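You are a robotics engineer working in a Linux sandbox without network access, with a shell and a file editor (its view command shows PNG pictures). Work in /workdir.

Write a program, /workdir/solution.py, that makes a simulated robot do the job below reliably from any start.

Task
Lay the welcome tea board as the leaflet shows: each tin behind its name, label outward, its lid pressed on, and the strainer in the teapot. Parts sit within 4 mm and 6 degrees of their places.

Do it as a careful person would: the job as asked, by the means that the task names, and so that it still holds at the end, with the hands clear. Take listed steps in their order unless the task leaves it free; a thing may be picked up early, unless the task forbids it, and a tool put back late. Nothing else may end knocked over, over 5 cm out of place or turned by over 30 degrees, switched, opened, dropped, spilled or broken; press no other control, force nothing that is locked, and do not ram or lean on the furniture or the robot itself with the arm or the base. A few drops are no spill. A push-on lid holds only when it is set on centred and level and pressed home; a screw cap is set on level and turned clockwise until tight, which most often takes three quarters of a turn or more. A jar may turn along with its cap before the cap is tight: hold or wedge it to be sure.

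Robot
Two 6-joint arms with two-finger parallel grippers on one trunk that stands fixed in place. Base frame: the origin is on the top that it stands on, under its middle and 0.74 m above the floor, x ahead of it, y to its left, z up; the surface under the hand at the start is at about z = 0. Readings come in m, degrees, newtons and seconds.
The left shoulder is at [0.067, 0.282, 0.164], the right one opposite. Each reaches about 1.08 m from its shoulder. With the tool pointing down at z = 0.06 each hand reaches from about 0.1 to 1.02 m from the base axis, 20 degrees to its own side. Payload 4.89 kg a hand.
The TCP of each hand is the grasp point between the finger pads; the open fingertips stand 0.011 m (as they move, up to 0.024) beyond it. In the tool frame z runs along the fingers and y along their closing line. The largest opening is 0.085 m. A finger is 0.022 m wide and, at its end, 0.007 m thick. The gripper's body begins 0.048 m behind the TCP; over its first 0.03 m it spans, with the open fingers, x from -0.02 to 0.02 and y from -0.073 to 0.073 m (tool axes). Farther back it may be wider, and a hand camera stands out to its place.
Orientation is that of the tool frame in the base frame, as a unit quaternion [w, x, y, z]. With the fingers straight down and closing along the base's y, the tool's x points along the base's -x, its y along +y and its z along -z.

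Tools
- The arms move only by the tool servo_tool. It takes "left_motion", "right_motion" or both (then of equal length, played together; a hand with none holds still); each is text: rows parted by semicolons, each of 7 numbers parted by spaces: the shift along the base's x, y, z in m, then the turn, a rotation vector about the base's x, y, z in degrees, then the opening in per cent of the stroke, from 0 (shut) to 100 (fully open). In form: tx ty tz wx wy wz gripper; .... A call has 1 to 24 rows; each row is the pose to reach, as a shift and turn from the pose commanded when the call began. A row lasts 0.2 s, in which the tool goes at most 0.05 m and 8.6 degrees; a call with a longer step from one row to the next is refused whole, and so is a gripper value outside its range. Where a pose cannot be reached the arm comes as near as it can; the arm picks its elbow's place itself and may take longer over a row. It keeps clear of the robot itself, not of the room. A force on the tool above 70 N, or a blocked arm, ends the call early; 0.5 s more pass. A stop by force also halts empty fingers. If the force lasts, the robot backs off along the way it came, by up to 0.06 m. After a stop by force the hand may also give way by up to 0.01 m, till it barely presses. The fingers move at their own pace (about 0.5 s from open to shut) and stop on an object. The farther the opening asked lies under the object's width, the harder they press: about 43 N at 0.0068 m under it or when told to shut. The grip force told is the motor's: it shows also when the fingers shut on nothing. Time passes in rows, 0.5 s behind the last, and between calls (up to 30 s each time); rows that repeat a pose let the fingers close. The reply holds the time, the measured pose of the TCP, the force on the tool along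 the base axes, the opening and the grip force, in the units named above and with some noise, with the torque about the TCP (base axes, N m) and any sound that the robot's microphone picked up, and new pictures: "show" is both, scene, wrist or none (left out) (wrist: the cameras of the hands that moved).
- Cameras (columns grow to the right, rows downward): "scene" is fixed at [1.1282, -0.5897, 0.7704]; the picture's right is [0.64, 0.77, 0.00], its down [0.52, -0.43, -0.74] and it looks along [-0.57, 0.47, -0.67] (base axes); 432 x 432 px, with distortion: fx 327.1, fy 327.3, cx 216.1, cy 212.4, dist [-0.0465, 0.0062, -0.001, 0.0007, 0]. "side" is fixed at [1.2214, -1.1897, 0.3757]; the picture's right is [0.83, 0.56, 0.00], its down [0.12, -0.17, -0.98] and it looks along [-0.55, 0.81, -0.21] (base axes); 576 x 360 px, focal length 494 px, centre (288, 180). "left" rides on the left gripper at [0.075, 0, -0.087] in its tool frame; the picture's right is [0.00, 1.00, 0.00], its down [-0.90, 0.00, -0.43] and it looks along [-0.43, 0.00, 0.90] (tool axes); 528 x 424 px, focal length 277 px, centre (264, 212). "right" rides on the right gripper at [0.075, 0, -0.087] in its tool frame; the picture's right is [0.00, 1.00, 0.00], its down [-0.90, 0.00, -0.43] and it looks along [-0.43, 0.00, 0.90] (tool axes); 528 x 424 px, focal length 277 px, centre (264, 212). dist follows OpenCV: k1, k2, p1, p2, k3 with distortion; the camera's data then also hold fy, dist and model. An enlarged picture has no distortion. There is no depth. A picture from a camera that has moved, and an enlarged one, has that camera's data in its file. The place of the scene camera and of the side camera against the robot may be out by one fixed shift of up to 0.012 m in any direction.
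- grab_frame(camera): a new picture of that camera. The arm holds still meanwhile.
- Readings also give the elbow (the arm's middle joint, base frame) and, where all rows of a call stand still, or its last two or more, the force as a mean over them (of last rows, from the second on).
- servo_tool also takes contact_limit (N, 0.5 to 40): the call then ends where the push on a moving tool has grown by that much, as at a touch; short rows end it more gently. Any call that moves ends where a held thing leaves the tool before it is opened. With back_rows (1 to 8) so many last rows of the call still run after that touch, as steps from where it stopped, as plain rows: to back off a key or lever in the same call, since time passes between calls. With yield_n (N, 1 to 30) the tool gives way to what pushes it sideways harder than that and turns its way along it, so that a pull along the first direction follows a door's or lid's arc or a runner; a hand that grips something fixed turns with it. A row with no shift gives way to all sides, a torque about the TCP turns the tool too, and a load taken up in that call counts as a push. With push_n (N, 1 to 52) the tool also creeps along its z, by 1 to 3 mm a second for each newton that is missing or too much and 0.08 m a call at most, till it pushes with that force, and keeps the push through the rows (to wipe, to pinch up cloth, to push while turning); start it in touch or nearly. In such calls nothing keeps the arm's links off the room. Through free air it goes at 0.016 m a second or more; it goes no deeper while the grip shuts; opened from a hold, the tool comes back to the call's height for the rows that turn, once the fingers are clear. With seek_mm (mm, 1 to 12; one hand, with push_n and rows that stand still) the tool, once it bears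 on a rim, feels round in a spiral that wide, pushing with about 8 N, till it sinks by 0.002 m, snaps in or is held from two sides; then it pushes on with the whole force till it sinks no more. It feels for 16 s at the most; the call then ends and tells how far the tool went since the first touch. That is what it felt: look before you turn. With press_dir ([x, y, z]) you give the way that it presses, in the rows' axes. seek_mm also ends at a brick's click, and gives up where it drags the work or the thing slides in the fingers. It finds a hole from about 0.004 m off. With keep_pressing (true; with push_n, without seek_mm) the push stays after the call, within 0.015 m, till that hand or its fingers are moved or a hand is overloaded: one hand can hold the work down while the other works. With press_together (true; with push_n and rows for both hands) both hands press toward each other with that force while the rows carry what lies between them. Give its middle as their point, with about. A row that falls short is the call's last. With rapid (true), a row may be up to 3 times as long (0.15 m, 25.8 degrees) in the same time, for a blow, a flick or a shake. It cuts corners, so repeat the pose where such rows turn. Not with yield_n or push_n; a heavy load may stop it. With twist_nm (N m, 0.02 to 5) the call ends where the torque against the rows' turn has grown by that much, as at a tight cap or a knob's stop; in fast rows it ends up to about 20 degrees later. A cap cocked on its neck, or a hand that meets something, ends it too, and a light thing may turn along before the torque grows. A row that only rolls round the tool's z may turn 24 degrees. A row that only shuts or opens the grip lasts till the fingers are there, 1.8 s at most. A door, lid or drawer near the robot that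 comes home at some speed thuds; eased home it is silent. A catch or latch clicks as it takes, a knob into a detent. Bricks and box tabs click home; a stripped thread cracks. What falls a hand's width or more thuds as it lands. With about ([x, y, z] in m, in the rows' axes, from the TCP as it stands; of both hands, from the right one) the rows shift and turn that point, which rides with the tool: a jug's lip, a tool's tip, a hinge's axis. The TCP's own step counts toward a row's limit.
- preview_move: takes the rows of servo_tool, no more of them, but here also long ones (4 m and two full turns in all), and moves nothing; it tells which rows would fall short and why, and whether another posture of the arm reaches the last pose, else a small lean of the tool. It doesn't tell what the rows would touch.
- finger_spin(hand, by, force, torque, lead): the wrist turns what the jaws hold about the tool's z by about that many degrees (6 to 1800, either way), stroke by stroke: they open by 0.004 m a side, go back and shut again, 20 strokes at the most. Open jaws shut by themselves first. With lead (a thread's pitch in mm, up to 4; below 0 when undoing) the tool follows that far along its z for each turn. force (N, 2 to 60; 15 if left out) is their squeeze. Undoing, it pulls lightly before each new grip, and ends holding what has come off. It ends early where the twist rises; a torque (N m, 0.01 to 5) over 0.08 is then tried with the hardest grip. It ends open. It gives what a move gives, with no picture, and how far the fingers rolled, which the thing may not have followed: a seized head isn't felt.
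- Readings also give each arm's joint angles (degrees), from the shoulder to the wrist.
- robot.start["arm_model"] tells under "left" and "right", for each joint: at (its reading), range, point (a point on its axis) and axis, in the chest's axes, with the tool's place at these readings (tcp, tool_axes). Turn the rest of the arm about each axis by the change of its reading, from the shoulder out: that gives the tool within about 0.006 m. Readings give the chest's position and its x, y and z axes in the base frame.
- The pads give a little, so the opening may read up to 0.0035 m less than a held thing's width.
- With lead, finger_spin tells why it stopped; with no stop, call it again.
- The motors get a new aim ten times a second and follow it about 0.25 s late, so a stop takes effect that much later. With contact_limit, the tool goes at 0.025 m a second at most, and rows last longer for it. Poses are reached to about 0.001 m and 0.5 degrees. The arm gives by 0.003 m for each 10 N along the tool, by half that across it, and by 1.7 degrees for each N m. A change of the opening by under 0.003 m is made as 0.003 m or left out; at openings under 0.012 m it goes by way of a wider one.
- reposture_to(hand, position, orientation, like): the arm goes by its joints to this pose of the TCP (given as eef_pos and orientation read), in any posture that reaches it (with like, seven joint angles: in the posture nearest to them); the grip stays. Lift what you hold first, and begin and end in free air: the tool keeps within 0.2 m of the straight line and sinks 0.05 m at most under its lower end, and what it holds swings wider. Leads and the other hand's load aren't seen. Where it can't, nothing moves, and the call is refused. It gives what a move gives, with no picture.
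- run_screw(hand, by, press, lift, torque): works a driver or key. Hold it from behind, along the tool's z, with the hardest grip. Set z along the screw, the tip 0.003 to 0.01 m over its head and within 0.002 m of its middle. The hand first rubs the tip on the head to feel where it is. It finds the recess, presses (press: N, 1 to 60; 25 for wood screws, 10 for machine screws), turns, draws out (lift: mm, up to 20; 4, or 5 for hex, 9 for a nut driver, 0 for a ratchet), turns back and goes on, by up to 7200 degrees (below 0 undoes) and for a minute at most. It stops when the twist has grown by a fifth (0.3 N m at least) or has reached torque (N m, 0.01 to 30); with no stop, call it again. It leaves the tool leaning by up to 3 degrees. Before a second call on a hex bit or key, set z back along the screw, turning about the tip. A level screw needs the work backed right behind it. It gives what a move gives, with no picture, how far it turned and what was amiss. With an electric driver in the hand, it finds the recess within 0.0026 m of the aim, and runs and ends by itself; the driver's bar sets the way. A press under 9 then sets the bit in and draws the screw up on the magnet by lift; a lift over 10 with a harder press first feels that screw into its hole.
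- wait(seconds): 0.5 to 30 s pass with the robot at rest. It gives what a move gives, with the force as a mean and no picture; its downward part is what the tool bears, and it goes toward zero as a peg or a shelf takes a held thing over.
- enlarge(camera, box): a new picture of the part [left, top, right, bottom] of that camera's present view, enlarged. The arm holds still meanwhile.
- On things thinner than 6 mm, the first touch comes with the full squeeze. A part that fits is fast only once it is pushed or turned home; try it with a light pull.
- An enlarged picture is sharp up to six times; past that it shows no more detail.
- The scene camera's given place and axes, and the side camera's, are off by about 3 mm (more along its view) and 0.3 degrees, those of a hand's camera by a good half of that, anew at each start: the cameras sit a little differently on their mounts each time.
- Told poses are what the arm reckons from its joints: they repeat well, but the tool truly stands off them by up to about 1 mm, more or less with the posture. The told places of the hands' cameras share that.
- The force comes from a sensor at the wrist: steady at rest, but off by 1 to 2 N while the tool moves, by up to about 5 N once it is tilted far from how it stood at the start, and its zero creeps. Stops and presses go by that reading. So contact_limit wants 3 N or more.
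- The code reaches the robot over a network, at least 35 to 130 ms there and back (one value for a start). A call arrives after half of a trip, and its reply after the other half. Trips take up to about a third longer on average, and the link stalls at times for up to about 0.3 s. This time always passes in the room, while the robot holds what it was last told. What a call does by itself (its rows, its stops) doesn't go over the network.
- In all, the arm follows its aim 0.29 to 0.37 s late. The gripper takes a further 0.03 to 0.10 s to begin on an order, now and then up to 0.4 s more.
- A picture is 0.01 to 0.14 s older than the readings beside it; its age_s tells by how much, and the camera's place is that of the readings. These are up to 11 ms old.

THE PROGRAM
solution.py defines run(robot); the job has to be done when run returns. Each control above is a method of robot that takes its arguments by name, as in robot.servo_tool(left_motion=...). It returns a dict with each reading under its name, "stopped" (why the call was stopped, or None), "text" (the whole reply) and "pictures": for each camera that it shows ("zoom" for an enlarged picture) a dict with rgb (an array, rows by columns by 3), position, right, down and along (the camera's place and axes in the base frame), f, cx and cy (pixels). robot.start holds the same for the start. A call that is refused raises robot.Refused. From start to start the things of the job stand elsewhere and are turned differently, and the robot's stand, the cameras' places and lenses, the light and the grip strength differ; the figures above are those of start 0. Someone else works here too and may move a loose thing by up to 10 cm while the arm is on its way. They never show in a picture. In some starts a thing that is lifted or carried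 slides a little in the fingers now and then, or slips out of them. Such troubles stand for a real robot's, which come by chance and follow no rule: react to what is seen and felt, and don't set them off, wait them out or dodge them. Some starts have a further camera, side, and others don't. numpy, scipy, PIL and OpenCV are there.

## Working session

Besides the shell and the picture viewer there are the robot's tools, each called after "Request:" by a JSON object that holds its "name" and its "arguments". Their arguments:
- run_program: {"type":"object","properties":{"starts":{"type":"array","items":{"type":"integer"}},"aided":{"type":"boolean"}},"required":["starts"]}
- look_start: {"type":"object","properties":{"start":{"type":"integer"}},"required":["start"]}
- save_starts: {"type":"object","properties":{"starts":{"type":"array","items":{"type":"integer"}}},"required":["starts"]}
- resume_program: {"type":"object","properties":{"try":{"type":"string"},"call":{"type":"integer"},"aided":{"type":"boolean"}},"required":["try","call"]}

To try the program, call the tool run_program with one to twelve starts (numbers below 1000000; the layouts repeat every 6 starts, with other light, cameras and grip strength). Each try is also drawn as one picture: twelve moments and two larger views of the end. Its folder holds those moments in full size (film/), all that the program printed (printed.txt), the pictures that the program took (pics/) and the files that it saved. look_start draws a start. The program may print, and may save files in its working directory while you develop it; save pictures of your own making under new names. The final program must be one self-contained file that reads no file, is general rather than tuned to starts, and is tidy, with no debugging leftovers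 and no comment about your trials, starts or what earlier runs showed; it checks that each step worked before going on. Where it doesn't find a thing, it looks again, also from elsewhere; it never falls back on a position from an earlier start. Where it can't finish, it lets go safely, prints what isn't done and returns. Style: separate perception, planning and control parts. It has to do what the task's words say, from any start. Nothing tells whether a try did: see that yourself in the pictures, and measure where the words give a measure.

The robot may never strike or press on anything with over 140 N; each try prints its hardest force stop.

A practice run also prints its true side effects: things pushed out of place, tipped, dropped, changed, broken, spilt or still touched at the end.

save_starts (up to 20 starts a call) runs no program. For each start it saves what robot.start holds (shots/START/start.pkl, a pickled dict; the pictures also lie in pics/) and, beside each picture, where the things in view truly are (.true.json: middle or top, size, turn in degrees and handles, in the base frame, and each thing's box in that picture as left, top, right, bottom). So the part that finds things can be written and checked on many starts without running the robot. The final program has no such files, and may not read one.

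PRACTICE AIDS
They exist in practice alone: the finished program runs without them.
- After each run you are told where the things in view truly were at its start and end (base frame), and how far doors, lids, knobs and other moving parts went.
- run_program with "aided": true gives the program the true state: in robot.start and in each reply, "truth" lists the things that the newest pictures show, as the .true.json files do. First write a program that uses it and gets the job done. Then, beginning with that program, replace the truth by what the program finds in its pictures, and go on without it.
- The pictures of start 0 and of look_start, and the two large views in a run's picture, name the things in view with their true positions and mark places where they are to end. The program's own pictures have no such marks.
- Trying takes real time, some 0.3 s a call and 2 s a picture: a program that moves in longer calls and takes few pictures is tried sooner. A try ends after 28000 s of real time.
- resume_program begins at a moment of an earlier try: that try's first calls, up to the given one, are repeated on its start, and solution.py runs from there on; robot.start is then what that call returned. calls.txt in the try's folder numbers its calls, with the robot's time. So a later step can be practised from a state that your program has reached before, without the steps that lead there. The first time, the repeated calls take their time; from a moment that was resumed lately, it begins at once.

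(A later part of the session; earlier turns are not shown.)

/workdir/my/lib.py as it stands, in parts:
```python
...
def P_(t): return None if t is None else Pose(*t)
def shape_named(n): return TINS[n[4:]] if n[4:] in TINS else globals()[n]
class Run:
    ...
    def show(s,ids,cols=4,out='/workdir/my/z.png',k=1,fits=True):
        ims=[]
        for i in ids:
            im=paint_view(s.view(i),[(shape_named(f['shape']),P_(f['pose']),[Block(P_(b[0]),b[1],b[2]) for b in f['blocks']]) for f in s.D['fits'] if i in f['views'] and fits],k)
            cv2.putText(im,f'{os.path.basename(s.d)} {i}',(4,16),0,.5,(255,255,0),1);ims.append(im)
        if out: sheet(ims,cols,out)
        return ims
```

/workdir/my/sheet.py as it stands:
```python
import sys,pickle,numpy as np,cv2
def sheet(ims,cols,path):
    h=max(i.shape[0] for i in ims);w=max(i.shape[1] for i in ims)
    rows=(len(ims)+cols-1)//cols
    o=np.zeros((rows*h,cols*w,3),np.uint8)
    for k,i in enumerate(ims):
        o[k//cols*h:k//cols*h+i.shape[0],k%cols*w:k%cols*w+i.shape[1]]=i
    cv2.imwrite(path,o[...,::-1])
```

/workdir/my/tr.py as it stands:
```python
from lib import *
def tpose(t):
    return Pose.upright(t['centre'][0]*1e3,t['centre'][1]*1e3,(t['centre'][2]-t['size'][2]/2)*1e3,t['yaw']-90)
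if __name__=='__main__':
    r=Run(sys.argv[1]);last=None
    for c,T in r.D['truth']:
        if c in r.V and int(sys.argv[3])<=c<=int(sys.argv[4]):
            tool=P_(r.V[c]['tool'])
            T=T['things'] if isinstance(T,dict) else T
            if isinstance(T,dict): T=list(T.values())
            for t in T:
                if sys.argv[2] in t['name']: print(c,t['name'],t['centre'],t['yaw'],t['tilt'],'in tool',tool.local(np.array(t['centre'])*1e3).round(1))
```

Request:
{"name": "run_program", "arguments": {"starts": [24,26,27,28], "aided": true}}

```text
start 24: the program ran to its end; ended at 3604 s after 1846 calls; force stops 0; side effects: none; picture: runs/020_start24/film.png
truly, at the start (base frame, m): bamboo tea board middle [0.494, -0.08, 0.027], turned 85.0 degrees; small water bottle middle [0.373, -0.503, 0.076], turned 84.0 degrees; small water bottle middle [0.389, -0.348, 0.076], turned 84.0 degrees; sencha tea tin middle [0.377, 0.391, 0.041], turned 89.0 degrees; breakfast tea tin middle [0.374, 0.235, 0.041], turned 89.0 degrees; jasmine tea tin middle [0.375, 0.313, 0.041], turned 89.0 degrees; teapot middle [0.517, -0.442, 0.047], turned 84.0 degrees; tea strainer middle [0.413, -0.429, 0.032], turned 84.0 degrees; teapot lid middle [0.599, -0.523, 0.022], turned 84.0 degrees; tea cup middle [0.456, 0.233, 0.032], turned 89.0 degrees; tea cup middle [0.457, 0.314, 0.032], turned 89.0 degrees; sugar jar middle [0.459, 0.393, 0.029], turned 89.0 degrees; sugar jar lid middle [0.537, 0.348, 0.022], turned 89.0 degrees; sugar spoon middle [0.604, -0.446, 0.064], turned 84.0 degrees; sugar spoon middle [0.611, -0.382, 0.064], turned 84.0 degrees; tin lid middle [0.605, 0.235, 0.013], turned 179.0 degrees
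truly, at the end (base frame, m): bamboo tea board middle [0.494, -0.08, 0.027], turned 85.0 degrees; small water bottle middle [0.401, -0.227, 0.08], turned 84.0 degrees; small water bottle middle [0.408, -0.147, 0.08], turned 84.0 degrees; sencha tea tin middle [0.416, -0.053, 0.045], turned 85.0 degrees; breakfast tea tin middle [0.674, 0.161, 0.035], turned -120.0 degrees; jasmine tea tin middle [0.406, 0.159, 0.033], turned 87.0 degrees; teapot middle [0.544, -0.197, 0.051], turned 85.0 degrees; tea strainer middle [0.543, -0.194, 0.076], turned 83.0 degrees; teapot lid middle [0.543, -0.194, 0.11], turned 83.0 degrees; tea cup middle [0.573, -0.061, 0.036], turned 93.0 degrees; tea cup middle [0.579, 0.005, 0.036], turned 89.0 degrees; sugar jar middle [0.585, 0.073, 0.033], turned 74.0 degrees; sugar jar lid middle [0.585, 0.073, 0.065], turned 90.0 degrees; sugar spoon middle [0.604, -0.446, 0.064], turned 84.0 degrees; sugar spoon middle [0.661, -0.144, 0.002], turned -171.0 degrees; tin lid middle [0.416, -0.053, 0.077], turned -172.0 degrees
trouble: the breakfast tin slipped out of the fingers
trouble: the jasmine tin slipped out of the fingers
trouble: there is no room to move the jasmine tin
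trouble: there is no room to move the jasmine tin
trouble: there is no room to move the jasmine tin
trouble: there is no room to move the jasmine tin
trouble: there is no room to move the jasmine tin
trouble: there is no room to move the jasmine tin
trouble: the tin lid slipped out of the fingers
trouble: the spoon slipped out of the fingers
trouble: the fingers closed to 0 mm on the spoon
trouble: the spoon is not where it was
trouble: the left hand met something on its way down
trouble: the right hand met something on its way down
trouble: there is no room to move the jasmine tin
trouble: there is no room to move the jasmine tin
trouble: there is no room to move the jasmine tin
trouble: there is no room to move the jasmine tin
trouble: there is no room to move the jasmine tin
trouble: there is no room to move the jasmine tin
trouble: there is no room to move the jasmine tin
trouble: there is no room to move the jasmine tin
trouble: the breakfast tin is not between the fingers
trouble: there is no room to move the jasmine tin
trouble: there is no room to move the jasmine tin
trouble: there is no room to move the jasmine tin
trouble: there is no room to move the jasmine tin
trouble: there is no room to move the jasmine tin
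trouble: there is no room to move the jasmine tin
trouble: there is no room to move the jasmine tin
trouble: there is no room to move the jasmine tin
not done: laying the breakfast tin, laying the jasmine tin, laying the tin lid, laying the tin lid, laying the spoon, laying the spoon

start 26: the program ran to its end; ended at 2494 s after 1555 calls; force stops 0; side effects: none; picture: runs/020_start26/film.png
truly, at the start (base frame, m): bamboo tea board middle [0.466, -0.071, 0.027], turned 94.0 degrees; small water bottle middle [0.404, -0.53, 0.076], turned 93.0 degrees; small water bottle middle [0.396, -0.374, 0.076], turned 93.0 degrees; sencha tea tin middle [0.409, 0.379, 0.041], turned 85.0 degrees; breakfast tea tin middle [0.396, 0.223, 0.041], turned 85.0 degrees; jasmine tea tin middle [0.402, 0.301, 0.041], turned 85.0 degrees; teapot middle [0.537, -0.447, 0.047], turned 93.0 degrees; tea strainer middle [0.432, -0.45, 0.032], turned 93.0 degrees; teapot lid middle [0.631, -0.514, 0.022], turned 93.0 degrees; tea cup middle [0.478, 0.216, 0.032], turned 85.0 degrees; tea cup middle [0.484, 0.296, 0.032], turned 85.0 degrees; sugar jar middle [0.491, 0.375, 0.029], turned 85.0 degrees; sugar jar lid middle [0.566, 0.326, 0.022], turned 85.0 degrees; sugar spoon middle [0.623, -0.437, 0.064], turned 93.0 degrees; sugar spoon middle [0.62, -0.373, 0.064], turned 93.0 degrees; tin lid middle [0.626, 0.208, 0.013], turned 175.0 degrees
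truly, at the end (base frame, m): bamboo tea board middle [0.466, -0.071, 0.027], turned 94.0 degrees; small water bottle middle [0.398, -0.231, 0.08], turned 92.0 degrees; small water bottle middle [0.392, -0.152, 0.08], turned 93.0 degrees; sencha tea tin middle [0.385, -0.058, 0.045], turned 94.0 degrees; breakfast tea tin middle [0.307, 0.06, 0.024], turned -176.0 degrees; jasmine tea tin middle [0.375, 0.081, 0.045], turned 94.0 degrees; teapot middle [0.534, -0.179, 0.051], turned 103.0 degrees; tea strainer middle [0.533, -0.176, 0.076], turned 92.0 degrees; teapot lid middle [0.533, -0.177, 0.11], turned 91.0 degrees; tea cup middle [0.54, -0.041, 0.036], turned 85.0 degrees; tea cup middle [0.537, 0.026, 0.036], turned 85.0 degrees; sugar jar middle [0.532, 0.094, 0.033], turned 85.0 degrees; sugar jar lid middle [0.532, 0.095, 0.065], turned 85.0 degrees; sugar spoon middle [0.623, -0.437, 0.064], turned 93.0 degrees; sugar spoon middle [0.584, -0.281, 0.016], turned -30.0 degrees; tin lid middle [0.385, -0.058, 0.077], turned 177.0 degrees
apot
trouble: the fingers closed to 57 mm on the teapot
trouble: the fingers closed to 57 mm on the teapot
trouble: the fingers closed to 57 mm on the teapot
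trouble: there is no room to move the spoon
trouble: there is no room to move the spoon
trouble: there is no room to move the spoon
trouble: there is no room to move the spoon
trouble: there is no room to move the spoon
trouble: there is no room to move the spoon
trouble: there is no room to move the spoon
trouble: there is no room to move the spoon
trouble: there is no room to move the spoon
trouble: there is no room to move the spoon
trouble: there is no room to move the spoon
trouble: there is no room to move the spoon
trouble: there is no room to move the spoon
trouble: there is no room to move the spoon
trouble: there is no room to move the spoon
trouble: there is no room to move the spoon
trouble: there is no room to move the breakfast tin
trouble: there is no room to move the breakfast tin
trouble: there is no room to move the breakfast tin
trouble: there is no room to move the breakfast tin
trouble: there is no room to move the breakfast tin
trouble: there is no room to move the breakfast tin
trouble: there is no room to move the breakfast tin
trouble: there is no room to move the breakfast tin
trouble: the fingers closed to 57 mm on the teapot
trouble: the fingers closed to 57 mm on the teapot
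trouble: the fingers closed to 57 mm on the teapot
trouble: the fingers closed to 57 mm on the teapot
trouble: the fingers closed to 57 mm on the teapot
trouble: the fingers closed to 57 mm on the teapot
trouble: the fingers closed to 57 mm on the teapot
trouble: the fingers closed to 57 mm on the teapot
trouble: there is no room to move the spoon
trouble: there is no room to move the spoon
trouble: there is no room to move the spoon
trouble: there is no room to move the spoon
trouble: there is no room to move the spoon
trouble: there is no room to move the spoon
trouble: there is no room to move the spoon
trouble: there is no room to move the spoon
trouble: there is no room to move the spoon
trouble: there is no room to move the spoon
trouble: there is no room to move the spoon
trouble: there is no room to move the spoon
trouble: there is no room to move the spoon
trouble: there is no room to move the spoon
trouble: there is no room to move the spoon
trouble: there is no room to move the spoon
not done: laying the breakfast tin, laying the tin lid, laying the teapot, laying the spoon, laying the spoon

start 27: the program ran to its end; ended at 7568 s after 4574 calls; force stops 0; side effects: none; picture: runs/020_start27/film.png
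truly, at the start (base frame, m): bamboo tea board middle [0.491, -0.087, 0.027], turned 93.0 degrees; small water bottle middle [0.382, -0.53, 0.076], turned 92.0 degrees; small water bottle middle [0.376, -0.374, 0.076], turned 92.0 degrees; sencha tea tin middle [0.411, 0.353, 0.041], turned 92.0 degrees; breakfast tea tin middle [0.416, 0.197, 0.041], turned 92.0 degrees; jasmine tea tin middle [0.414, 0.275, 0.041], turned 92.0 degrees; teapot middle [0.516, -0.449, 0.047], turned 92.0 degrees; tea strainer middle [0.411, -0.451, 0.032], turned 92.0 degrees; teapot lid middle [0.608, -0.517, 0.022], turned 92.0 degrees; tea cup middle [0.498, 0.198, 0.032], turned 92.0 degrees; tea cup middle [0.496, 0.279, 0.032], turned 92.0 degrees; sugar jar middle [0.493, 0.358, 0.029], turned 92.0 degrees; sugar jar lid middle [0.573, 0.318, 0.022], turned 92.0 degrees; sugar spoon middle [0.602, -0.441, 0.064], turned 92.0 degrees; sugar spoon middle [0.599, -0.377, 0.064], turned 92.0 degrees; tin lid middle [0.647, 0.208, 0.013], turned -178.0 degrees
truly, at the end (base frame, m): bamboo tea board middle [0.491, -0.087, 0.027], turned 93.0 degrees; small water bottle middle [0.418, -0.246, 0.08], turned 92.0 degrees; small water bottle middle [0.415, -0.165, 0.08], turned 93.0 degrees; sencha tea tin middle [0.41, -0.071, 0.045], turned 92.0 degrees; breakfast tea tin middle [0.406, -0.001, 0.045], turned 93.0 degrees; jasmine tea tin middle [0.403, 0.069, 0.045], turned 92.0 degrees; teapot middle [0.556, -0.196, 0.051], turned 93.0 degrees; tea strainer middle [0.544, -0.308, 0.033], turned 24.0 degrees; teapot lid middle [0.605, -0.517, 0.022], turned 93.0 degrees; tea cup middle [0.567, -0.059, 0.036], turned 92.0 degrees; tea cup middle [0.497, 0.283, 0.032], turned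 93.0 degrees; sugar jar middle [0.56, 0.077, 0.033], turned 92.0 degrees; sugar jar lid middle [0.561, 0.076, 0.065], turned 91.0 degrees; sugar spoon middle [0.497, -0.031, 0.08], turned 93.0 degrees; sugar spoon middle [0.493, 0.038, 0.08], turned 93.0 degrees; tin lid middle [0.566, 0.007, 0.017], turned 10.0 degrees
m to move the tin lid
trouble: there is no room to move the tin lid
trouble: there is no room to move the tin lid
trouble: there is no room to move the strainer
trouble: there is no room to move the strainer
trouble: there is no room to move the strainer
trouble: there is no room to move the strainer
trouble: there is no room to move the strainer
trouble: there is no room to move the strainer
trouble: there is no room to move the strainer
trouble: there is no room to move the strainer
trouble: the cup does not go into its place
trouble: the cup does not go into its place
trouble: the cup does not go into its place
trouble: the cup does not go into its place
trouble: the cup does not go into its place
trouble: the cup does not go into its place
trouble: the cup does not go into its place
trouble: the cup does not go into its place
trouble: the left hand met something on its way down
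trouble: there is no room to move the spoon
trouble: the fingers met something at the spoon
trouble: the right hand met something on its way down
trouble: the right hand met something on its way down
trouble: the left arm did not arrive: no way there
trouble: the right hand met something on its way down
trouble: the left arm did not arrive: no way there
trouble: the right hand met something on its way down
trouble: the left arm did not arrive: no way there
trouble: the right hand met something on its way down
trouble: the left arm did not arrive: no way there
trouble: the right hand met something on its way down
trouble: the left arm did not arrive: no way there
trouble: the right hand met something on its way down
trouble: the left arm did not arrive: no way there
trouble: the right hand met something on its way down
trouble: the left arm did not arrive: no way there
trouble: the right hand met something on its way down
trouble: the left arm did not arrive: no way there
trouble: the right hand met something on its way down
trouble: the left arm did not arrive: no way there
trouble: the right hand met something on its way down
trouble: the left arm did not arrive: no way there
trouble: the right hand met something on its way down
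trouble: the left arm did not arrive: no way there
trouble: the right hand met something on its way down
trouble: the left arm did not arrive: no way there
trouble: the right hand met something on its way down
not done: laying the tin lid, laying the tin lid, laying the strainer, laying the cup, laying the teapot lid, laying the spoon, laying the spoon

start 28: the program ran to its end; ended at 6267 s after 3314 calls; force stops 0; side effects: pressed on wall right with the arm or base; picture: runs/020_start28/film.png
truly, at the start (base frame, m): bamboo tea board middle [0.495, -0.074, 0.027], turned 84.0 degrees; small water bottle middle [0.406, -0.498, 0.076], turned 90.0 degrees; small water bottle middle [0.406, -0.342, 0.076], turned 90.0 degrees; sencha tea tin middle [0.374, 0.365, 0.041], turned 100.0 degrees; breakfast tea tin middle [0.4, 0.211, 0.041], turned 100.0 degrees; jasmine tea tin middle [0.387, 0.288, 0.041], turned 100.0 degrees; teapot middle [0.543, -0.423, 0.047], turned 90.0 degrees; tea strainer middle [0.438, -0.42, 0.032], turned 90.0 degrees; teapot lid middle [0.633, -0.495, 0.022], turned 90.0 degrees; tea cup middle [0.481, 0.224, 0.032], turned 100.0 degrees; tea cup middle [0.468, 0.303, 0.032], turned 100.0 degrees; sugar jar middle [0.454, 0.381, 0.029], turned 100.0 degrees; sugar jar lid middle [0.54, 0.352, 0.022], turned 100.0 degrees; sugar spoon middle [0.629, -0.418, 0.064], turned 90.0 degrees; sugar spoon middle [0.63, -0.354, 0.064], turned 90.0 degrees; tin lid middle [0.627, 0.253, 0.013], turned -170.0 degrees
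truly, at the end (base frame, m): bamboo tea board middle [0.495, -0.074, 0.027], turned 84.0 degrees; small water bottle middle [0.401, -0.219, 0.08], turned 90.0 degrees; small water bottle middle [0.408, -0.141, 0.08], turned 90.0 degrees; sencha tea tin middle [0.312, -0.037, 0.024], turned -5.0 degrees; breakfast tea tin middle [0.424, 0.024, 0.045], turned 84.0 degrees; jasmine tea tin middle [0.432, 0.092, 0.045], turned 84.0 degrees; teapot middle [0.544, -0.192, 0.051], turned 85.0 degrees; tea strainer middle [0.461, -0.309, 0.036], turned -172.0 degrees; teapot lid middle [0.632, -0.495, 0.022], turned 90.0 degrees; tea cup middle [0.576, -0.057, 0.036], turned -174.0 degrees; tea cup middle [0.581, 0.01, 0.036], turned 101.0 degrees; sugar jar middle [0.588, 0.078, 0.033], turned 100.0 degrees; sugar jar lid middle [0.588, 0.077, 0.065], turned 100.0 degrees; sugar spoon middle [0.629, -0.418, 0.064], turned 90.0 degrees; sugar spoon middle [0.659, -0.179, 0.014], turned -118.0 degrees; tin lid middle [0.424, 0.024, 0.077], turned -154.0 degrees

trouble: there is no room to move the spoon
trouble: the right arm did not arrive: stopped in row 5 (right hand): the arm was blocked; the commanded pose is now the measured one
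trouble: there is no room to move the spoon
trouble: the right arm did not arrive: stopped in row 5 (right hand): the arm was blocked; the commanded pose is now the measured one
trouble: there is no room to move the spoon
trouble: the right arm did not arrive: stopped in row 5 (right hand): the arm was blocked; the commanded pose is now the measured one
trouble: there is no room to move the spoon
trouble: the right arm did not arrive: stopped in row 6 (right hand): the arm was blocked; the commanded pose is now the measured one
trouble: there is no room to move the spoon
trouble: the right arm did not arrive: stopped in row 6 (right hand): the arm was blocked; the commanded pose is now the measured one
trouble: there is no room to move the spoon
trouble: the right arm did not arrive: stopped in row 5 (right hand): the arm was blocked; the commanded pose is now the measured one
trouble: there is no room to move the spoon
trouble: the right arm did not arrive: stopped in row 5 (right hand): the arm was blocked; the commanded pose is now the measured one
trouble: there is no room to move the spoon
trouble: the right arm did not arrive: stopped in row 6 (right hand): the arm was blocked; the commanded pose is now the measured one
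trouble: there is no room to move the spoon
trouble: the right arm did not arrive: stopped in row 5 (right hand): the arm was blocked; the commanded pose is now the measured one
trouble: there is no room to move the spoon
trouble: the right arm did not arrive: stopped in row 6 (right hand): the arm was blocked; the commanded pose is now the measured one
trouble: there is no room to move the spoon
trouble: the right arm did not arrive: stopped in row 5 (right hand): the arm was blocked; the commanded pose is now the measured one
trouble: there is no room to move the spoon
trouble: the right arm did not arrive: stopped in row 6 (right hand): the arm was blocked (upper arm on something outside); the commanded pose is now the measured one
trouble: there is no room to move the spoon
trouble: the right arm did not arrive: stopped in row 5 (right hand): the arm was blocked; the commanded pose is now the measured one
not done: laying the sencha tin, laying the tin lid, laying the tin lid, laying the strainer, laying the teapot lid, laying the spoon, laying the spoon
```

```bash
cd /workdir/my
cat > ev.sh <<'EOF'
#!/bin/bash
# ev.sh RUN [from] [to]: story of faults; repeated lines are folded
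f=$(ls -d /workdir/runs/$1*|tail -1)/dbg.txt
awk -v a=${2:-0} -v b=${3:-99999} '$1>=a && $1<=b' $f | grep -E "FAULT|RAISE|  \* |FREE|plan .*t[1-9][0-9]|plan .*lean [0-9]+>[3-9][0-9]|lose|Error|END" | grep -v "heard: snap$\|slipped" | awk '{k=$0; sub(/^[0-9]+ /,"",k); gsub(/[-0-9.]+/,"",k); if (n[k]++<2 || $2=="FAULT") print}' | cut -c1-150
EOF
chmod +x ev.sh; for s in 24 26; do echo == $s; ./ev.sh 020_start$s; done
```

```text
== 24
104 FAULT breakfast tin (387.5,133.8,59.2|-2.3,t45.4)
106 lose breakfast tin
119 plan breakfast tin left FREE (388.8,201.9,40.1|-92.6,t106.5)>(675.0,80.0,0.0|-120.0,t0.0) yaw 87>60 lean 34>72 0.5s
147 plan breakfast tin left FREE (675.5,80.0,8.6|-120.5,t0.0)>(675.0,140.0,0.0|-120.0,t0.0) yaw -30>-30 lean 0>0 0.2s
322 FAULT jasmine tin (361.4,195.9,65.6|-3.0,t53.5)
324 lose jasmine tin
337 plan jasmine tin left FREE (456.3,231.8,6.0|-4.8,t0.0)>(550.0,260.0,6.0|-0.0,t0.0) yaw 40>45 lean 0>0 0.4s
358 RAISE there is no room to move the jasmine tin
367 RAISE there is no room to move the jasmine tin
422 FAULT tin lid (535.2,157.9,92.7|3.3,t54.3)
424 lose tin lid
615 FAULT spoon (575.9,-149.4,133.7|-5.4,t31.4)
617 lose spoon
630 lose spoon
804 plan spoon right place (656.3,-399.6,9.2|171.9,t14.8)>(517.4,43.6,24.0|175.0,t0.0) yaw 84>85 lean 15>0 0.1s
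811 RAISE the fingers closed to 0 mm on the spoon
836 plan spoon right place (658.1,-395.7,2.5|171.8,t14.5)>(516.9,43.6,24.0|175.0,t0.0) yaw 84>85 lean 15>0 0.1s
839 RAISE the spoon is not where it was
936 plan spoon left place (266.8,162.3,4.0|-84.3,t89.6)>(516.6,43.7,24.0|-5.0,t0.0) yaw -84>-5 lean 42>48 0.1s
938 RAISE the left hand met something on its way down
1016 RAISE the right hand met something on its way down
1690 RAISE the breakfast tin is not between the fingers
1846 END cpu 1266
== 26
101 FAULT breakfast tin (383.1,104.4,106.8|2.4,t53.1)
103 lose breakfast tin
116 RAISE there is no room to move the breakfast tin
125 RAISE there is no room to move the breakfast tin
304 RAISE the fingers closed to 58 mm on the teapot
328 RAISE the fingers closed to 58 mm on the teapot
564 FAULT spoon (597.5,-344.1,77.7|3.4,t34.7)
566 lose spoon
578 RAISE there is no room to move the spoon
587 RAISE there is no room to move the spoon
1555 END cpu 296
```

```bash
cd /workdir/my; for s in 27 28; do echo == $s; ./ev.sh 020_start$s; done; awk '$1>=119 && $1<=165' ../runs/020_start24/dbg.txt | grep -v feel | cut -c1-130; awk '$1>=330 && $1<=337' ../runs/020_start24/dbg.txt | tail -4| cut -c1-130
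```

```text
== 27
145 FAULT tin lid (512.0,19.9,100.4|-9.2,t48.5)
147 lose tin lid
161 lose tin lid
176 RAISE there is no room to move the tin lid
186 RAISE there is no room to move the tin lid
612 plan tin lid left place (559.8,10.4,11.9|11.2,t16.9)>(401.9,69.8,70.4|17.2,t0.0) yaw 11>17 lean 1>18 1.3s
618 RAISE the fingers closed to 0 mm on the tin lid
660 FAULT strainer (464.6,-273.9,62.7|-6.6,t44.4)
662 lose strainer
675 RAISE there is no room to move the strainer
684 RAISE there is no room to move the strainer
835 RAISE the cup does not go into its place
922 RAISE the cup does not go into its place
1493 FAULT jar lid (545.9,264.6,77.2|3.0,t38.4)
1495 lose jar lid
1649 lose spoon
1649 lose spoon
3004 plan spoon left place (259.1,159.3,10.7|-81.7,t82.3)>(496.5,40.4,24.0|-177.1,t0.0) yaw 98>3 lean 28>54 0.1s
3006 RAISE the left hand met something on its way down
3016 plan spoon left place (258.5,159.2,12.9|-82.5,t92.8)>(496.3,41.0,24.0|-177.2,t0.0) yaw 97>3 lean 33>60 0.1s
3018 RAISE the left hand met something on its way down
3082 RAISE the fingers met something at the spoon
3188 RAISE there is no room to move the spoon
3243 RAISE there is no room to move the spoon
3366 plan tin lid left place (560.0,10.6,21.9|1.0,t28.6)>(406.5,0.6,70.2|3.9,t0.0) yaw 1>4 lean 17>12 1.0s
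3373 RAISE the fingers closed to 0 mm on the tin lid
4385 RAISE the fingers met something at the spoon
4405 RAISE the right hand met something on its way down
4413 RAISE the right hand met something on its way down
4415   *  | left hand out of reach, approached as far as the arm can: row 18 (row 18: the arm would meet the other arm; short by 0.03 m and 5.0 degree
4416   *  | left hand out of reach, approached as far as the arm can: row 1 (row 1: the arm would meet the other arm; short by 0.029 m and 5.0 degrees
4416 RAISE the left arm did not arrive: no way there
4428 RAISE the left arm did not arrive: no way there
4574 END cpu 1491
== 28
81 FAULT sencha tin (392.8,192.9,113.4|2.5,t30.3)
83 lose sencha tin
105 lose sencha tin
122 lose spoon
122 lose spoon
470 FAULT tin lid (624.7,251.8,43.6|-4.9,t16.0)
472 lose tin lid
519 FAULT tin lid (486.0,143.0,92.6|-5.9,t32.9)
521 lose tin lid
534 plan tin lid left FREE (480.6,224.3,6.0|-5.7,t0.0)>(350.0,120.0,0.0|-0.0,t0.0) yaw -21>-15 lean 0>0 2.3s
544 FAULT cup (467.1,178.4,56.1|-6.6,t35.3)
546 lose cup
641 RAISE the tin lid does not go into its place
732 RAISE the tin lid does not go into its place
843 RAISE the tin lid is not between the fingers
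862 RAISE the tin lid is not between the fingers
971 FAULT teapot (545.9,-220.2,73.8|-4.2,t32.9)
973 lose teapot
986 plan teapot right place (546.0,-212.6,22.7|-4.1,t24.0)>(543.1,-190.4,10.0|-5.8,t0.0) yaw 88>84 lean 24>0 0.1s
1013 FAULT strainer (487.1,-290.0,76.9|-1.7,t25.1)
1015 lose strainer
1028 lose strainer
1143 plan cup left FREE (467.9,180.6,15.7|-81.6,t52.5)>(550.0,160.0,0.0|-0.0,t0.0) yaw -91>-15 lean 15>42 1.4s
1240 plan spoon left place (279.3,194.0,12.3|-92.8,t89.7)>(518.8,49.3,24.0|-5.7,t0.0) yaw -93>-6 lean 42>48 0.1s
1243 RAISE the left hand met something on its way down
1255 plan spoon left place (279.8,202.3,13.3|-94.1,t94.2)>(518.5,49.7,24.0|-5.6,t0.0) yaw -94>-6 lean 47>48 0.1s
1257 RAISE the left hand met something on its way down
1278 RAISE the fingers met something at the spoon
1299 plan spoon right place (264.1,-62.4,17.2|88.3,t89.7)>(518.3,49.8,24.0|-5.6,t0.0) yaw 88>-6 lean 42>48 0.2s
1303 RAISE the spoon is not where it was
1331 RAISE the right hand met something on its way down
1339 RAISE the right hand met something on its way down
1349 RAISE the spoon does not keep still
1369 RAISE the fingers met something at the spoon
1370   *  | left hand out of reach, approached as far as the arm can: row 9 (row 9: the arm would meet the other arm; short by 0.004 m and 1.0 degrees
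1371 RAISE servo_tool was refused: row 1 steps farther than a row can; nothing moved
1374 RAISE the spoon is not where it was
1484 FAULT spoon (559.8,-236.4,116.1|-2.3,t54.3)
1485   *  | heard: thud
1509   * stopped in row 5 (right hand): the arm was blocked; the commanded pose is now the measured one | the right upper arm leant on something, up t
1509 RAISE the right arm did not arrive: stopped in row 5 (right hand): the arm was blocked; the commanded pose is now the measured one
1600 RAISE there is no room to move the spoon
1606   * stopped in row 5 (right hand): the arm was blocked (upper arm on something outside); the commanded pose is now the measured one | the right u
1606 RAISE the right arm did not arrive: stopped in row 5 (right hand): the arm was blocked (upper arm on something outside); the commanded pose is no
1703 RAISE there is no room to move the spoon
1708   * stopped in row 5 (right hand): the arm was blocked; the commanded pose is now the measured one | the right upper arm leant on something, up t
1708 RAISE the right arm did not arrive: stopped in row 5 (right hand): the arm was blocked; the commanded pose is now the measured one
1724   *  | the right upper arm leant on something, up to 46 N
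2454   * stopped in row 5 (right hand): the arm was blocked (upper arm on something outside); the commanded pose is now the measured one | the right u
2454 RAISE the right arm did not arrive: stopped in row 5 (right hand): the arm was blocked (upper arm on something outside); the commanded pose is no
3243   *  | the right upper arm leant on something, up to 49 N
3314 END cpu 1938
119   fit TIN_red (388.8,201.9,40.1|-92.6,t106.5) d -1.0 0.4 -2.0 0.5 -1.1 -0.4 s0.51 p0.98
119 plan breakfast tin left FREE (388.8,201.9,40.1|-92.6,t106.5)>(675.0,80.0,0.0|-120.0,t0.0) yaw 87>60 lean 34>72 0.5s
122   fit TIN_red (389.7,203.5,40.1|-93.2,t106.5) d 0.6 1.6 0.0 0.0 0.0 -0.6 s0.36 p1.00
122 pick_up left breakfast tin
127 put_down left 
131 release breakfast tin short 8.7
133 examine breakfast tin
139   fit TIN_red (675.5,80.0,8.6|-120.5,t0.0) d 0.7 0.2 8.5 0.2 -0.2 -0.3 s0.41 p0.70
139   fit TIN_red (675.5,80.0,8.6|-120.5,t0.0) d 0.0 0.0 0.0 -0.0 -0.0 -0.0 s0.41 p0.72
139 advance breakfast tin
139 read_label breakfast tin
147 plan breakfast tin left FREE (675.5,80.0,8.6|-120.5,t0.0)>(675.0,140.0,0.0|-120.0,t0.0) yaw -30>-30 lean 0>0 0.2s
150   fit TIN_red (675.2,79.9,8.6|-120.6,t0.0) d -0.2 -0.1 0.0 -0.0 -0.0 -0.1 s0.41 p1.00
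150 pick_up left breakfast tin
155   fit TIN_red (674.3,78.9,8.6|-120.5,t0.1) d -0.0 -1.2 0.0 -0.0 -0.0 -0.0 s0.27 p1.00
156 put_down left 
159 release breakfast tin short 8.6
161 examine breakfast tin
330 examine jasmine tin
336    feel {'contact_limit': 6}  z 176.3 F [-0.8 -0.7  0. ] gap 60.1
337   fit TIN_blue (372.0,159.6,32.5|-2.5,t89.7) d 0.5 -0.4 2.0 0.7 -1.0 0.2 s0.67 p0.78
337 plan jasmine tin left FREE (456.3,231.8,6.0|-4.8,t0.0)>(550.0,260.0,6.0|-0.0,t0.0) yaw 40>45 lean 0>0 0.4s
```

```bash
cd /workdir/my; python3 - <<'EOF'
from lib import *
a=Run('020_start24');b=Run('020_start26');c=Run('020_start27');d=Run('020_start28')
near=lambda r,i:min(r.ids,key=lambda j:abs(j-i))
ims=a.show([near(a,139),near(a,337),near(a,630)],out=None)+b.show([near(b,116),near(b,578),near(b,300)],out=None)+c.show([near(c,176),near(c,675),near(c,1649)],out=None,fits=False)+d.show([near(d,92),near(d,1024),near(d,534)],out=None,fits=False)
ims=[cv2.resize(i,None,fx=.75,fy=.75,interpolation=cv2.INTER_AREA) for i in ims]
sheet(ims,4,'z.png')
EOF
```

```text
(no output)
```

View /workdir/my/z.png

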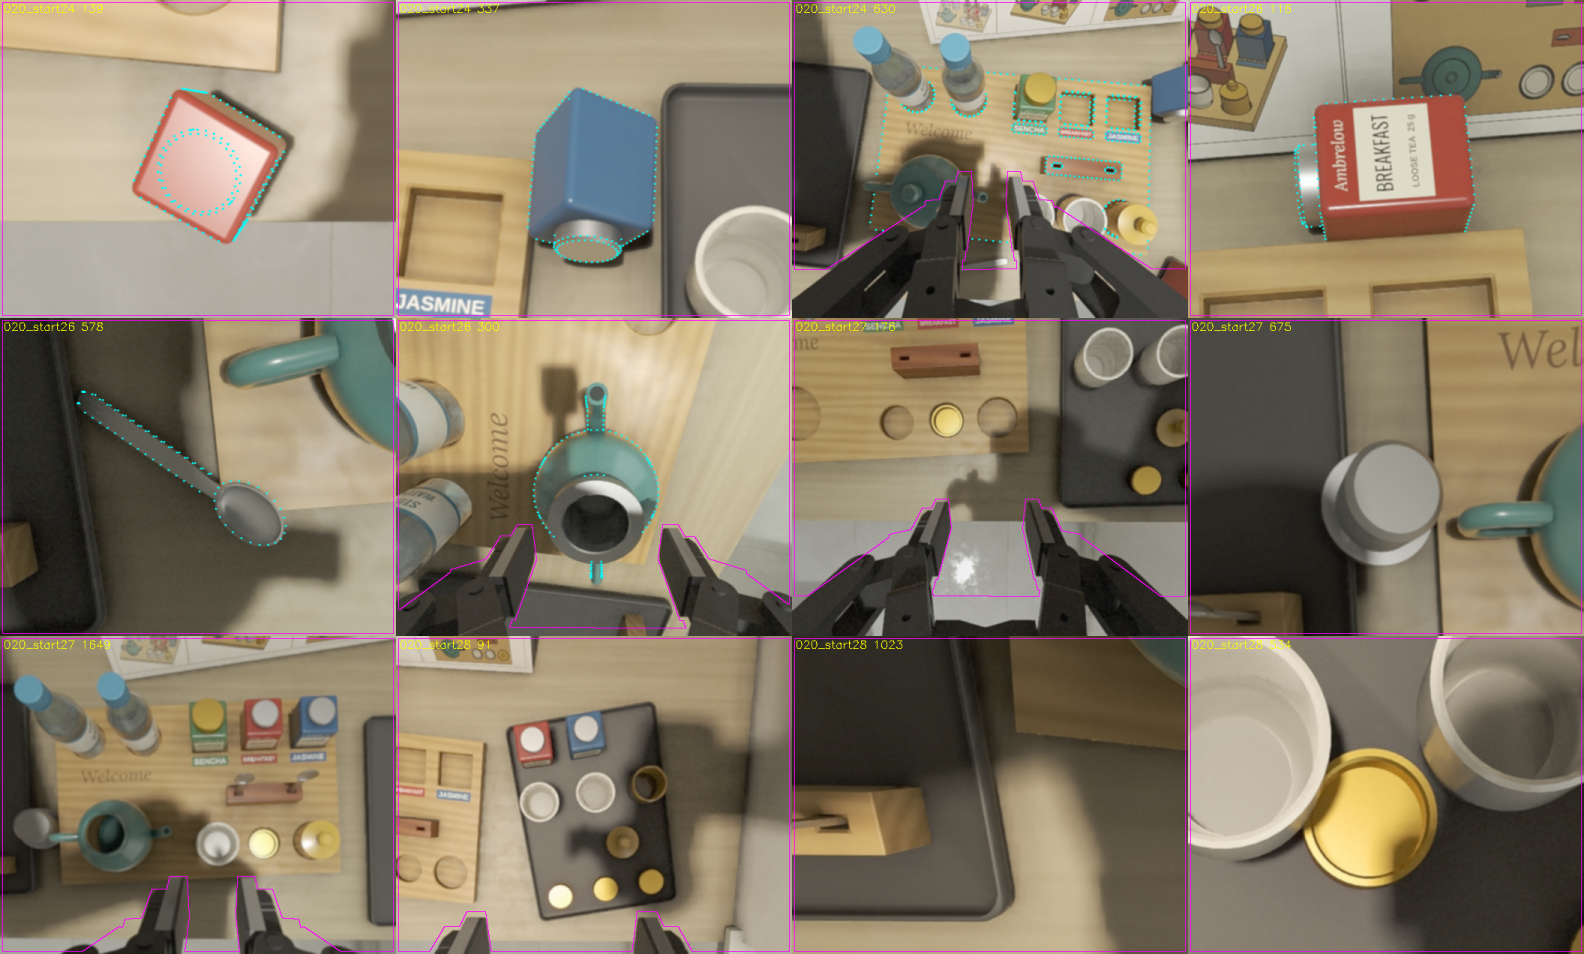

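```bash
cd /workdir/my; f=../runs/020_start26/dbg.txt; awk '$1>=255 && $1<=304' $f | grep -v "fit BOARD" | cut -c1-135; python3 tr.py 020_start26 teapot 255 304 | grep -v lid | cut -c1-100; echo; awk '$1>=1486 && $1<=1512' ../runs/020_start28/dbg.txt | grep -v "fit" | cut -c1-230
```

```text
255    feel {'contact_limit': 6}  z 100.6 F [-0.3 -0.4  0.9] gap 68.4
257   fit TEAPOT (535.5,-444.9,6.0|2.7,t0.4) d -0.4 -0.3 0.0 0.0 0.0 0.4 s0.53 p0.89
258    feel {'contact_limit': 20}  z 115.8 F [-0.2  0.1 -2.4] gap 54.1
259 take_aim right teapot
261   fit TEAPOT (535.0,-175.5,52.7|3.8,t0.2) d -0.0 -0.2 0.3 -0.0 0.0 -0.2 s0.53 p0.83
261   fit TEAPOT (535.0,-175.6,53.1|3.8,t0.2) d -0.2 0.0 0.4 -0.0 -0.1 0.0 s0.53 p0.83
262    feel {'contact_limit': 6}  z 122.0 F [-0.5  0.  -1.3] gap 54.1
264    feel {'contact_limit': 7} STOP z 108.0 F [-0.8  0.1 -1.8] gap 53.6
265 take_aim right teapot
267   fit TEAPOT (532.6,-177.1,50.3|1.2,t0.1) d 0.0 0.0 -0.3 -0.0 -0.0 -3.1 s0.45 p0.89
267   fit TEAPOT (532.6,-177.2,50.2|1.1,t0.2) d 0.0 0.0 -0.1 -0.0 -0.0 -0.2 s0.46 p0.89
268    feel {'contact_limit': 6}  z 124.3 F [-0.8 -0.3 -2.1] gap 53.6
269    feel {'contact_limit': 7} STOP z 107.7 F [-0.9 -0.6 -1.6] gap 53.6
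269 release teapot short 1.2
271 inspect right teapot
273   fit TEAPOT (533.0,-176.6,10.7|7.7,t0.0) d -0.1 -0.0 0.7 -0.0 0.0 3.4 s0.51 p0.67
273 advance strainer
273 plan strainer right place (431.7,-449.6,6.0|7.7,t0.0)>(533.0,-176.6,50.2|7.7,t0.0) yaw -37>-37 lean 0>0 0.6s
275    feel {'contact_limit': 6}  z 97.8 F [-0.6 -0.4  1.1] gap 72.0
276   fit STRAINER (431.8,-449.5,6.0|7.7,t0.0) d 0.0 0.2 -0.0 0.0 0.0 0.0 s0.66 p1.00
276 pick_up right strainer
278    feel {'contact_limit': 6}  z 63.2 F [-0.5 -0.6  0.5] gap 72.0
280   fit STRAINER (432.3,-448.8,6.0|7.4,t0.3) d 0.6 0.3 -0.0 -0.0 -0.0 -0.0 s0.67 p1.00
281    feel {'contact_limit': 20}  z 77.6 F [-0.8  0.8 -0.2] gap 57.7
282 take_aim right strainer
283   fit TEAPOT (533.0,-176.2,10.7|11.7,t0.0) d -0.4 -0.5 0.0 -0.0 0.0 4.0 s0.63 p0.94
284   fit STRAINER (533.5,-176.4,122.4|8.0,t0.1) d -0.0 0.2 -0.2 -0.0 -0.0 0.0 s0.62 p1.00
284   fit STRAINER (533.4,-176.4,122.5|8.0,t0.2) d -0.2 0.0 0.1 -0.1 -0.2 0.0 s0.61 p1.00
285    feel {'contact_limit': 6}  z 156.6 F [0.2 0.  0.7] gap 57.7
286    feel {'contact_limit': 7} STOP z 107.5 F [-0.8  0.4  1.4] gap 57.7
286 release strainer short -0.4
288 inspect right strainer
290   fit STRAINER (532.7,-176.7,49.6|11.7,t0.0) d -0.3 -0.1 -0.6 -0.0 -0.0 0.0 s0.69 p1.00
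290 advance teapot
290 examine teapot
297   fit TEAPOT (532.9,-175.9,10.3|12.6,t0.8) d 0.3 0.3 -0.4 0.7 0.3 1.0 s0.58 p0.88
297   fit TEAPOT (533.1,-176.5,10.2|12.7,t0.0) d -0.0 -0.0 -0.1 0.0 0.0 0.0 s0.58 p0.85
297 plan teapot right place (533.1,-176.5,10.2|12.7,t0.0)>(533.3,-176.2,10.0|4.3,t0.0) yaw -77>-86 lean 0>0 0.1s
299    feel {'contact_limit': 6}  z 134.1 F [-0.2  0.5  0.2] gap 68.4
300   fit TEAPOT (532.7,-176.9,10.2|12.7,t0.0) d -0.5 -0.5 0.0 -0.0 -0.0 -0.0 s0.55 p0.86
300 pick_up right teapot
303    feel {'contact_limit': 6}  z 104.3 F [-0.5 -0.3  0.9] gap 68.4
304 RAISE the fingers closed to 58 mm on the teapot
304 recover teapot
257 teapot [0.536, -0.447, 0.047] 93.0 0 in tool [-2. -0. 54.]
260 teapot [0.536, -0.178, 0.094] 94.0 0 in tool [-2.1  0.4 53.4]
261 teapot [0.536, -0.178, 0.093] 94.0 0 in tool [-2.1  0.4 54.4]
266 teapot [0.534, -0.18, 0.09] 99.0 0 in tool [-2.7  0.7 56.8]
267 teapot [0.534, -0.18, 0.09] 99.0 0 in tool [-2.7  0.7 56.8]
272 teapot [0.534, -0.179, 0.051] 102.0 0 in tool [-2.2  0.4 82.9]
273 teapot [0.534, -0.179, 0.051] 102.0 0 in tool [-2.2  0.4 82.9]
276 teapot [0.534, -0.179, 0.051] 102.0 0 in tool [ 81.5 277.7  46.8]
280 teapot [0.534, -0.179, 0.051] 102.0 0 in tool [ 83.4 276.2  13.6]
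283 teapot [0.534, -0.179, 0.051] 102.0 0 in tool [ -2.8  -1.3 129.1]
284 teapot [0.534, -0.179, 0.051] 102.0 0 in tool [ -2.8  -1.3 129.1]
289 teapot [0.534, -0.179, 0.051] 102.0 0 in tool [-2.8 -1.5 90.5]
290 teapot [0.534, -0.179, 0.051] 102.0 0 in tool [-2.8 -1.5 90.5]
292 teapot [0.534, -0.179, 0.051] 102.0 0 in tool [  31.5 -120.7  181.5]
294 teapot [0.534, -0.179, 0.051] 102.0 0 in tool [ 30.5 116.8 182.2]
296 teapot [0.534, -0.179, 0.051] 102.0 0 in tool [ 33.1   7.5 171.5]
297 teapot [0.534, -0.179, 0.051] 102.0 0 in tool [ 33.1   7.5 171.5]
300 teapot [0.534, -0.179, 0.051] 102.0 0 in tool [-2.2 -0.  83.1]

1486 RAISE the spoon slipped out of the fingers
1486 lose spoon
1486 recover spoon
1486 find_board right
1488 advance spoon
1488 search spoon
1488 survey  
1492 tumbled  
1492 examine spoon
1499 lose spoon
1499 examine spoon
1505 lose spoon
1505 examine spoon
1509   * stopped in row 5 (right hand): the arm was blocked; the commanded pose is now the measured one | the right upper arm leant on something, up to 63 N / stopped in row 5 (right hand): the arm was blocked; the commanded pose 
1509 RAISE the right arm did not arrive: stopped in row 5 (right hand): the arm was blocked; the commanded pose is now the measured one
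1509 recover spoon
1509 find_board right
1511 advance spoon
1511 search spoon
1511 survey  
```

```bash
cd /workdir/my; awk '$1>=1492 && $1<=1509' ../runs/020_start28/dbg.txt | grep "fit" | cut -c1-130 | tail -12; echo; for s in 24 26 27 28; do python3 - $s <<'EOF'
import sys
from lib import *
r=Run('020_start'+sys.argv[1]);T=dict(r.D['truth']);out=collections.defaultdict(list)
NM={'SPOON':'sugar spoon','BOTTLE':'small water bottle','TIN_red':'breakfast','TIN_blue':'jasmine','TIN_green':'sencha','TIN_LID':'tin lid','CUP':'cup','JAR':'sugar jar','STRAINER':'strainer','TEAPOT':'teapot','JAR_LID':'jar lid','TEAPOT_LID':'teapot lid'}
for f in r.D['fits']:
    if tuple(f['spans'])==(6,6,8,8,8,8) and f['call'] in T:
        t=T[f['call']];t=t['things'] if isinstance(t,dict) else t;P=P_(f['pose']);m=P(shape_named(f['shape']).middle)
        c=[x for x in t if NM[f['shape']] in x['name'] and math.dist(np.array(x['centre'])*1e3,m)<12]
        ok='T' if c and abs(c[0]['tilt']-P.tilt)<20 else 'w' if c else 'F'
        out[f['shape'],ok,'fallen' if P.tilt>40 else 'up'].append(f['support'] if f['paint']>=.35 else 0)
for k,v in sorted(out.items()): print(sys.argv[1],*k,len(v),'%.2f..%.2f'%(min(v),max(v)))
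EOF
done
```

```text
1492   fit SPOON (518.5,48.0,24.0|-5.7,t0.0) d 0.0 0.0 0.0 0.0 0.0 0.0 s0.00 p0.00
1492   fit SPOON (631.9,-419.8,8.0|-0.2,t0.0) d 0.0 0.0 -0.0 0.0 0.0 0.0 s0.00 p0.00
1492   fit SPOON (632.2,-355.8,8.0|-0.2,t0.0) d 0.0 0.0 -0.0 0.0 0.0 0.0 s0.00 p0.00
1499   fit SPOON (255.3,8.1,22.3|-95.3,t60.2) d -4.6 10.1 -10.3 9.0 -1.8 -4.1 s0.13 p1.00
1505   fit SPOON (257.7,12.3,21.8|-100.6,t66.9) d -4.5 7.7 -8.9 8.0 -1.5 -6.1 s0.19 p1.00

24 CUP T up 1 0.60..0.60
24 SPOON F fallen 63 0.00..0.57
24 SPOON F up 6 0.21..0.35
24 TIN_LID T up 1 0.72..0.72
24 TIN_blue T fallen 23 0.61..0.68
24 TIN_red w fallen 1 0.51..0.51
24 TIN_red w up 17 0.32..0.41
26 SPOON T fallen 48 0.45..0.62
26 TEAPOT T up 46 0.53..0.60
26 TIN_red T fallen 24 0.58..0.66
27 CUP T up 24 0.51..0.67
27 JAR_LID T up 1 0.61..0.61
27 SPOON F fallen 48 0.00..0.71
27 SPOON F up 1 0.23..0.23
27 SPOON T up 3 0.31..0.37
27 STRAINER T fallen 24 0.39..0.52
27 TIN_LID F fallen 16 0.00..0.46
27 TIN_LID T fallen 39 0.00..0.61
27 TIN_LID w fallen 34 0.00..0.66
27 TIN_LID w up 19 0.00..0.60
28 CUP T fallen 1 0.57..0.57
28 CUP T up 1 0.67..0.67
28 SPOON F fallen 70 -0.00..0.53
28 SPOON F up 3 0.17..0.19
28 SPOON T up 1 0.47..0.47
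28 STRAINER F fallen 10 0.12..0.23
28 STRAINER F up 3 0.10..0.17
28 TEAPOT T up 1 0.57..0.57
28 TIN_LID F up 24 0.40..0.59
28 TIN_LID T up 1 0.73..0.73
28 TIN_green F fallen 6 0.16..0.26
```

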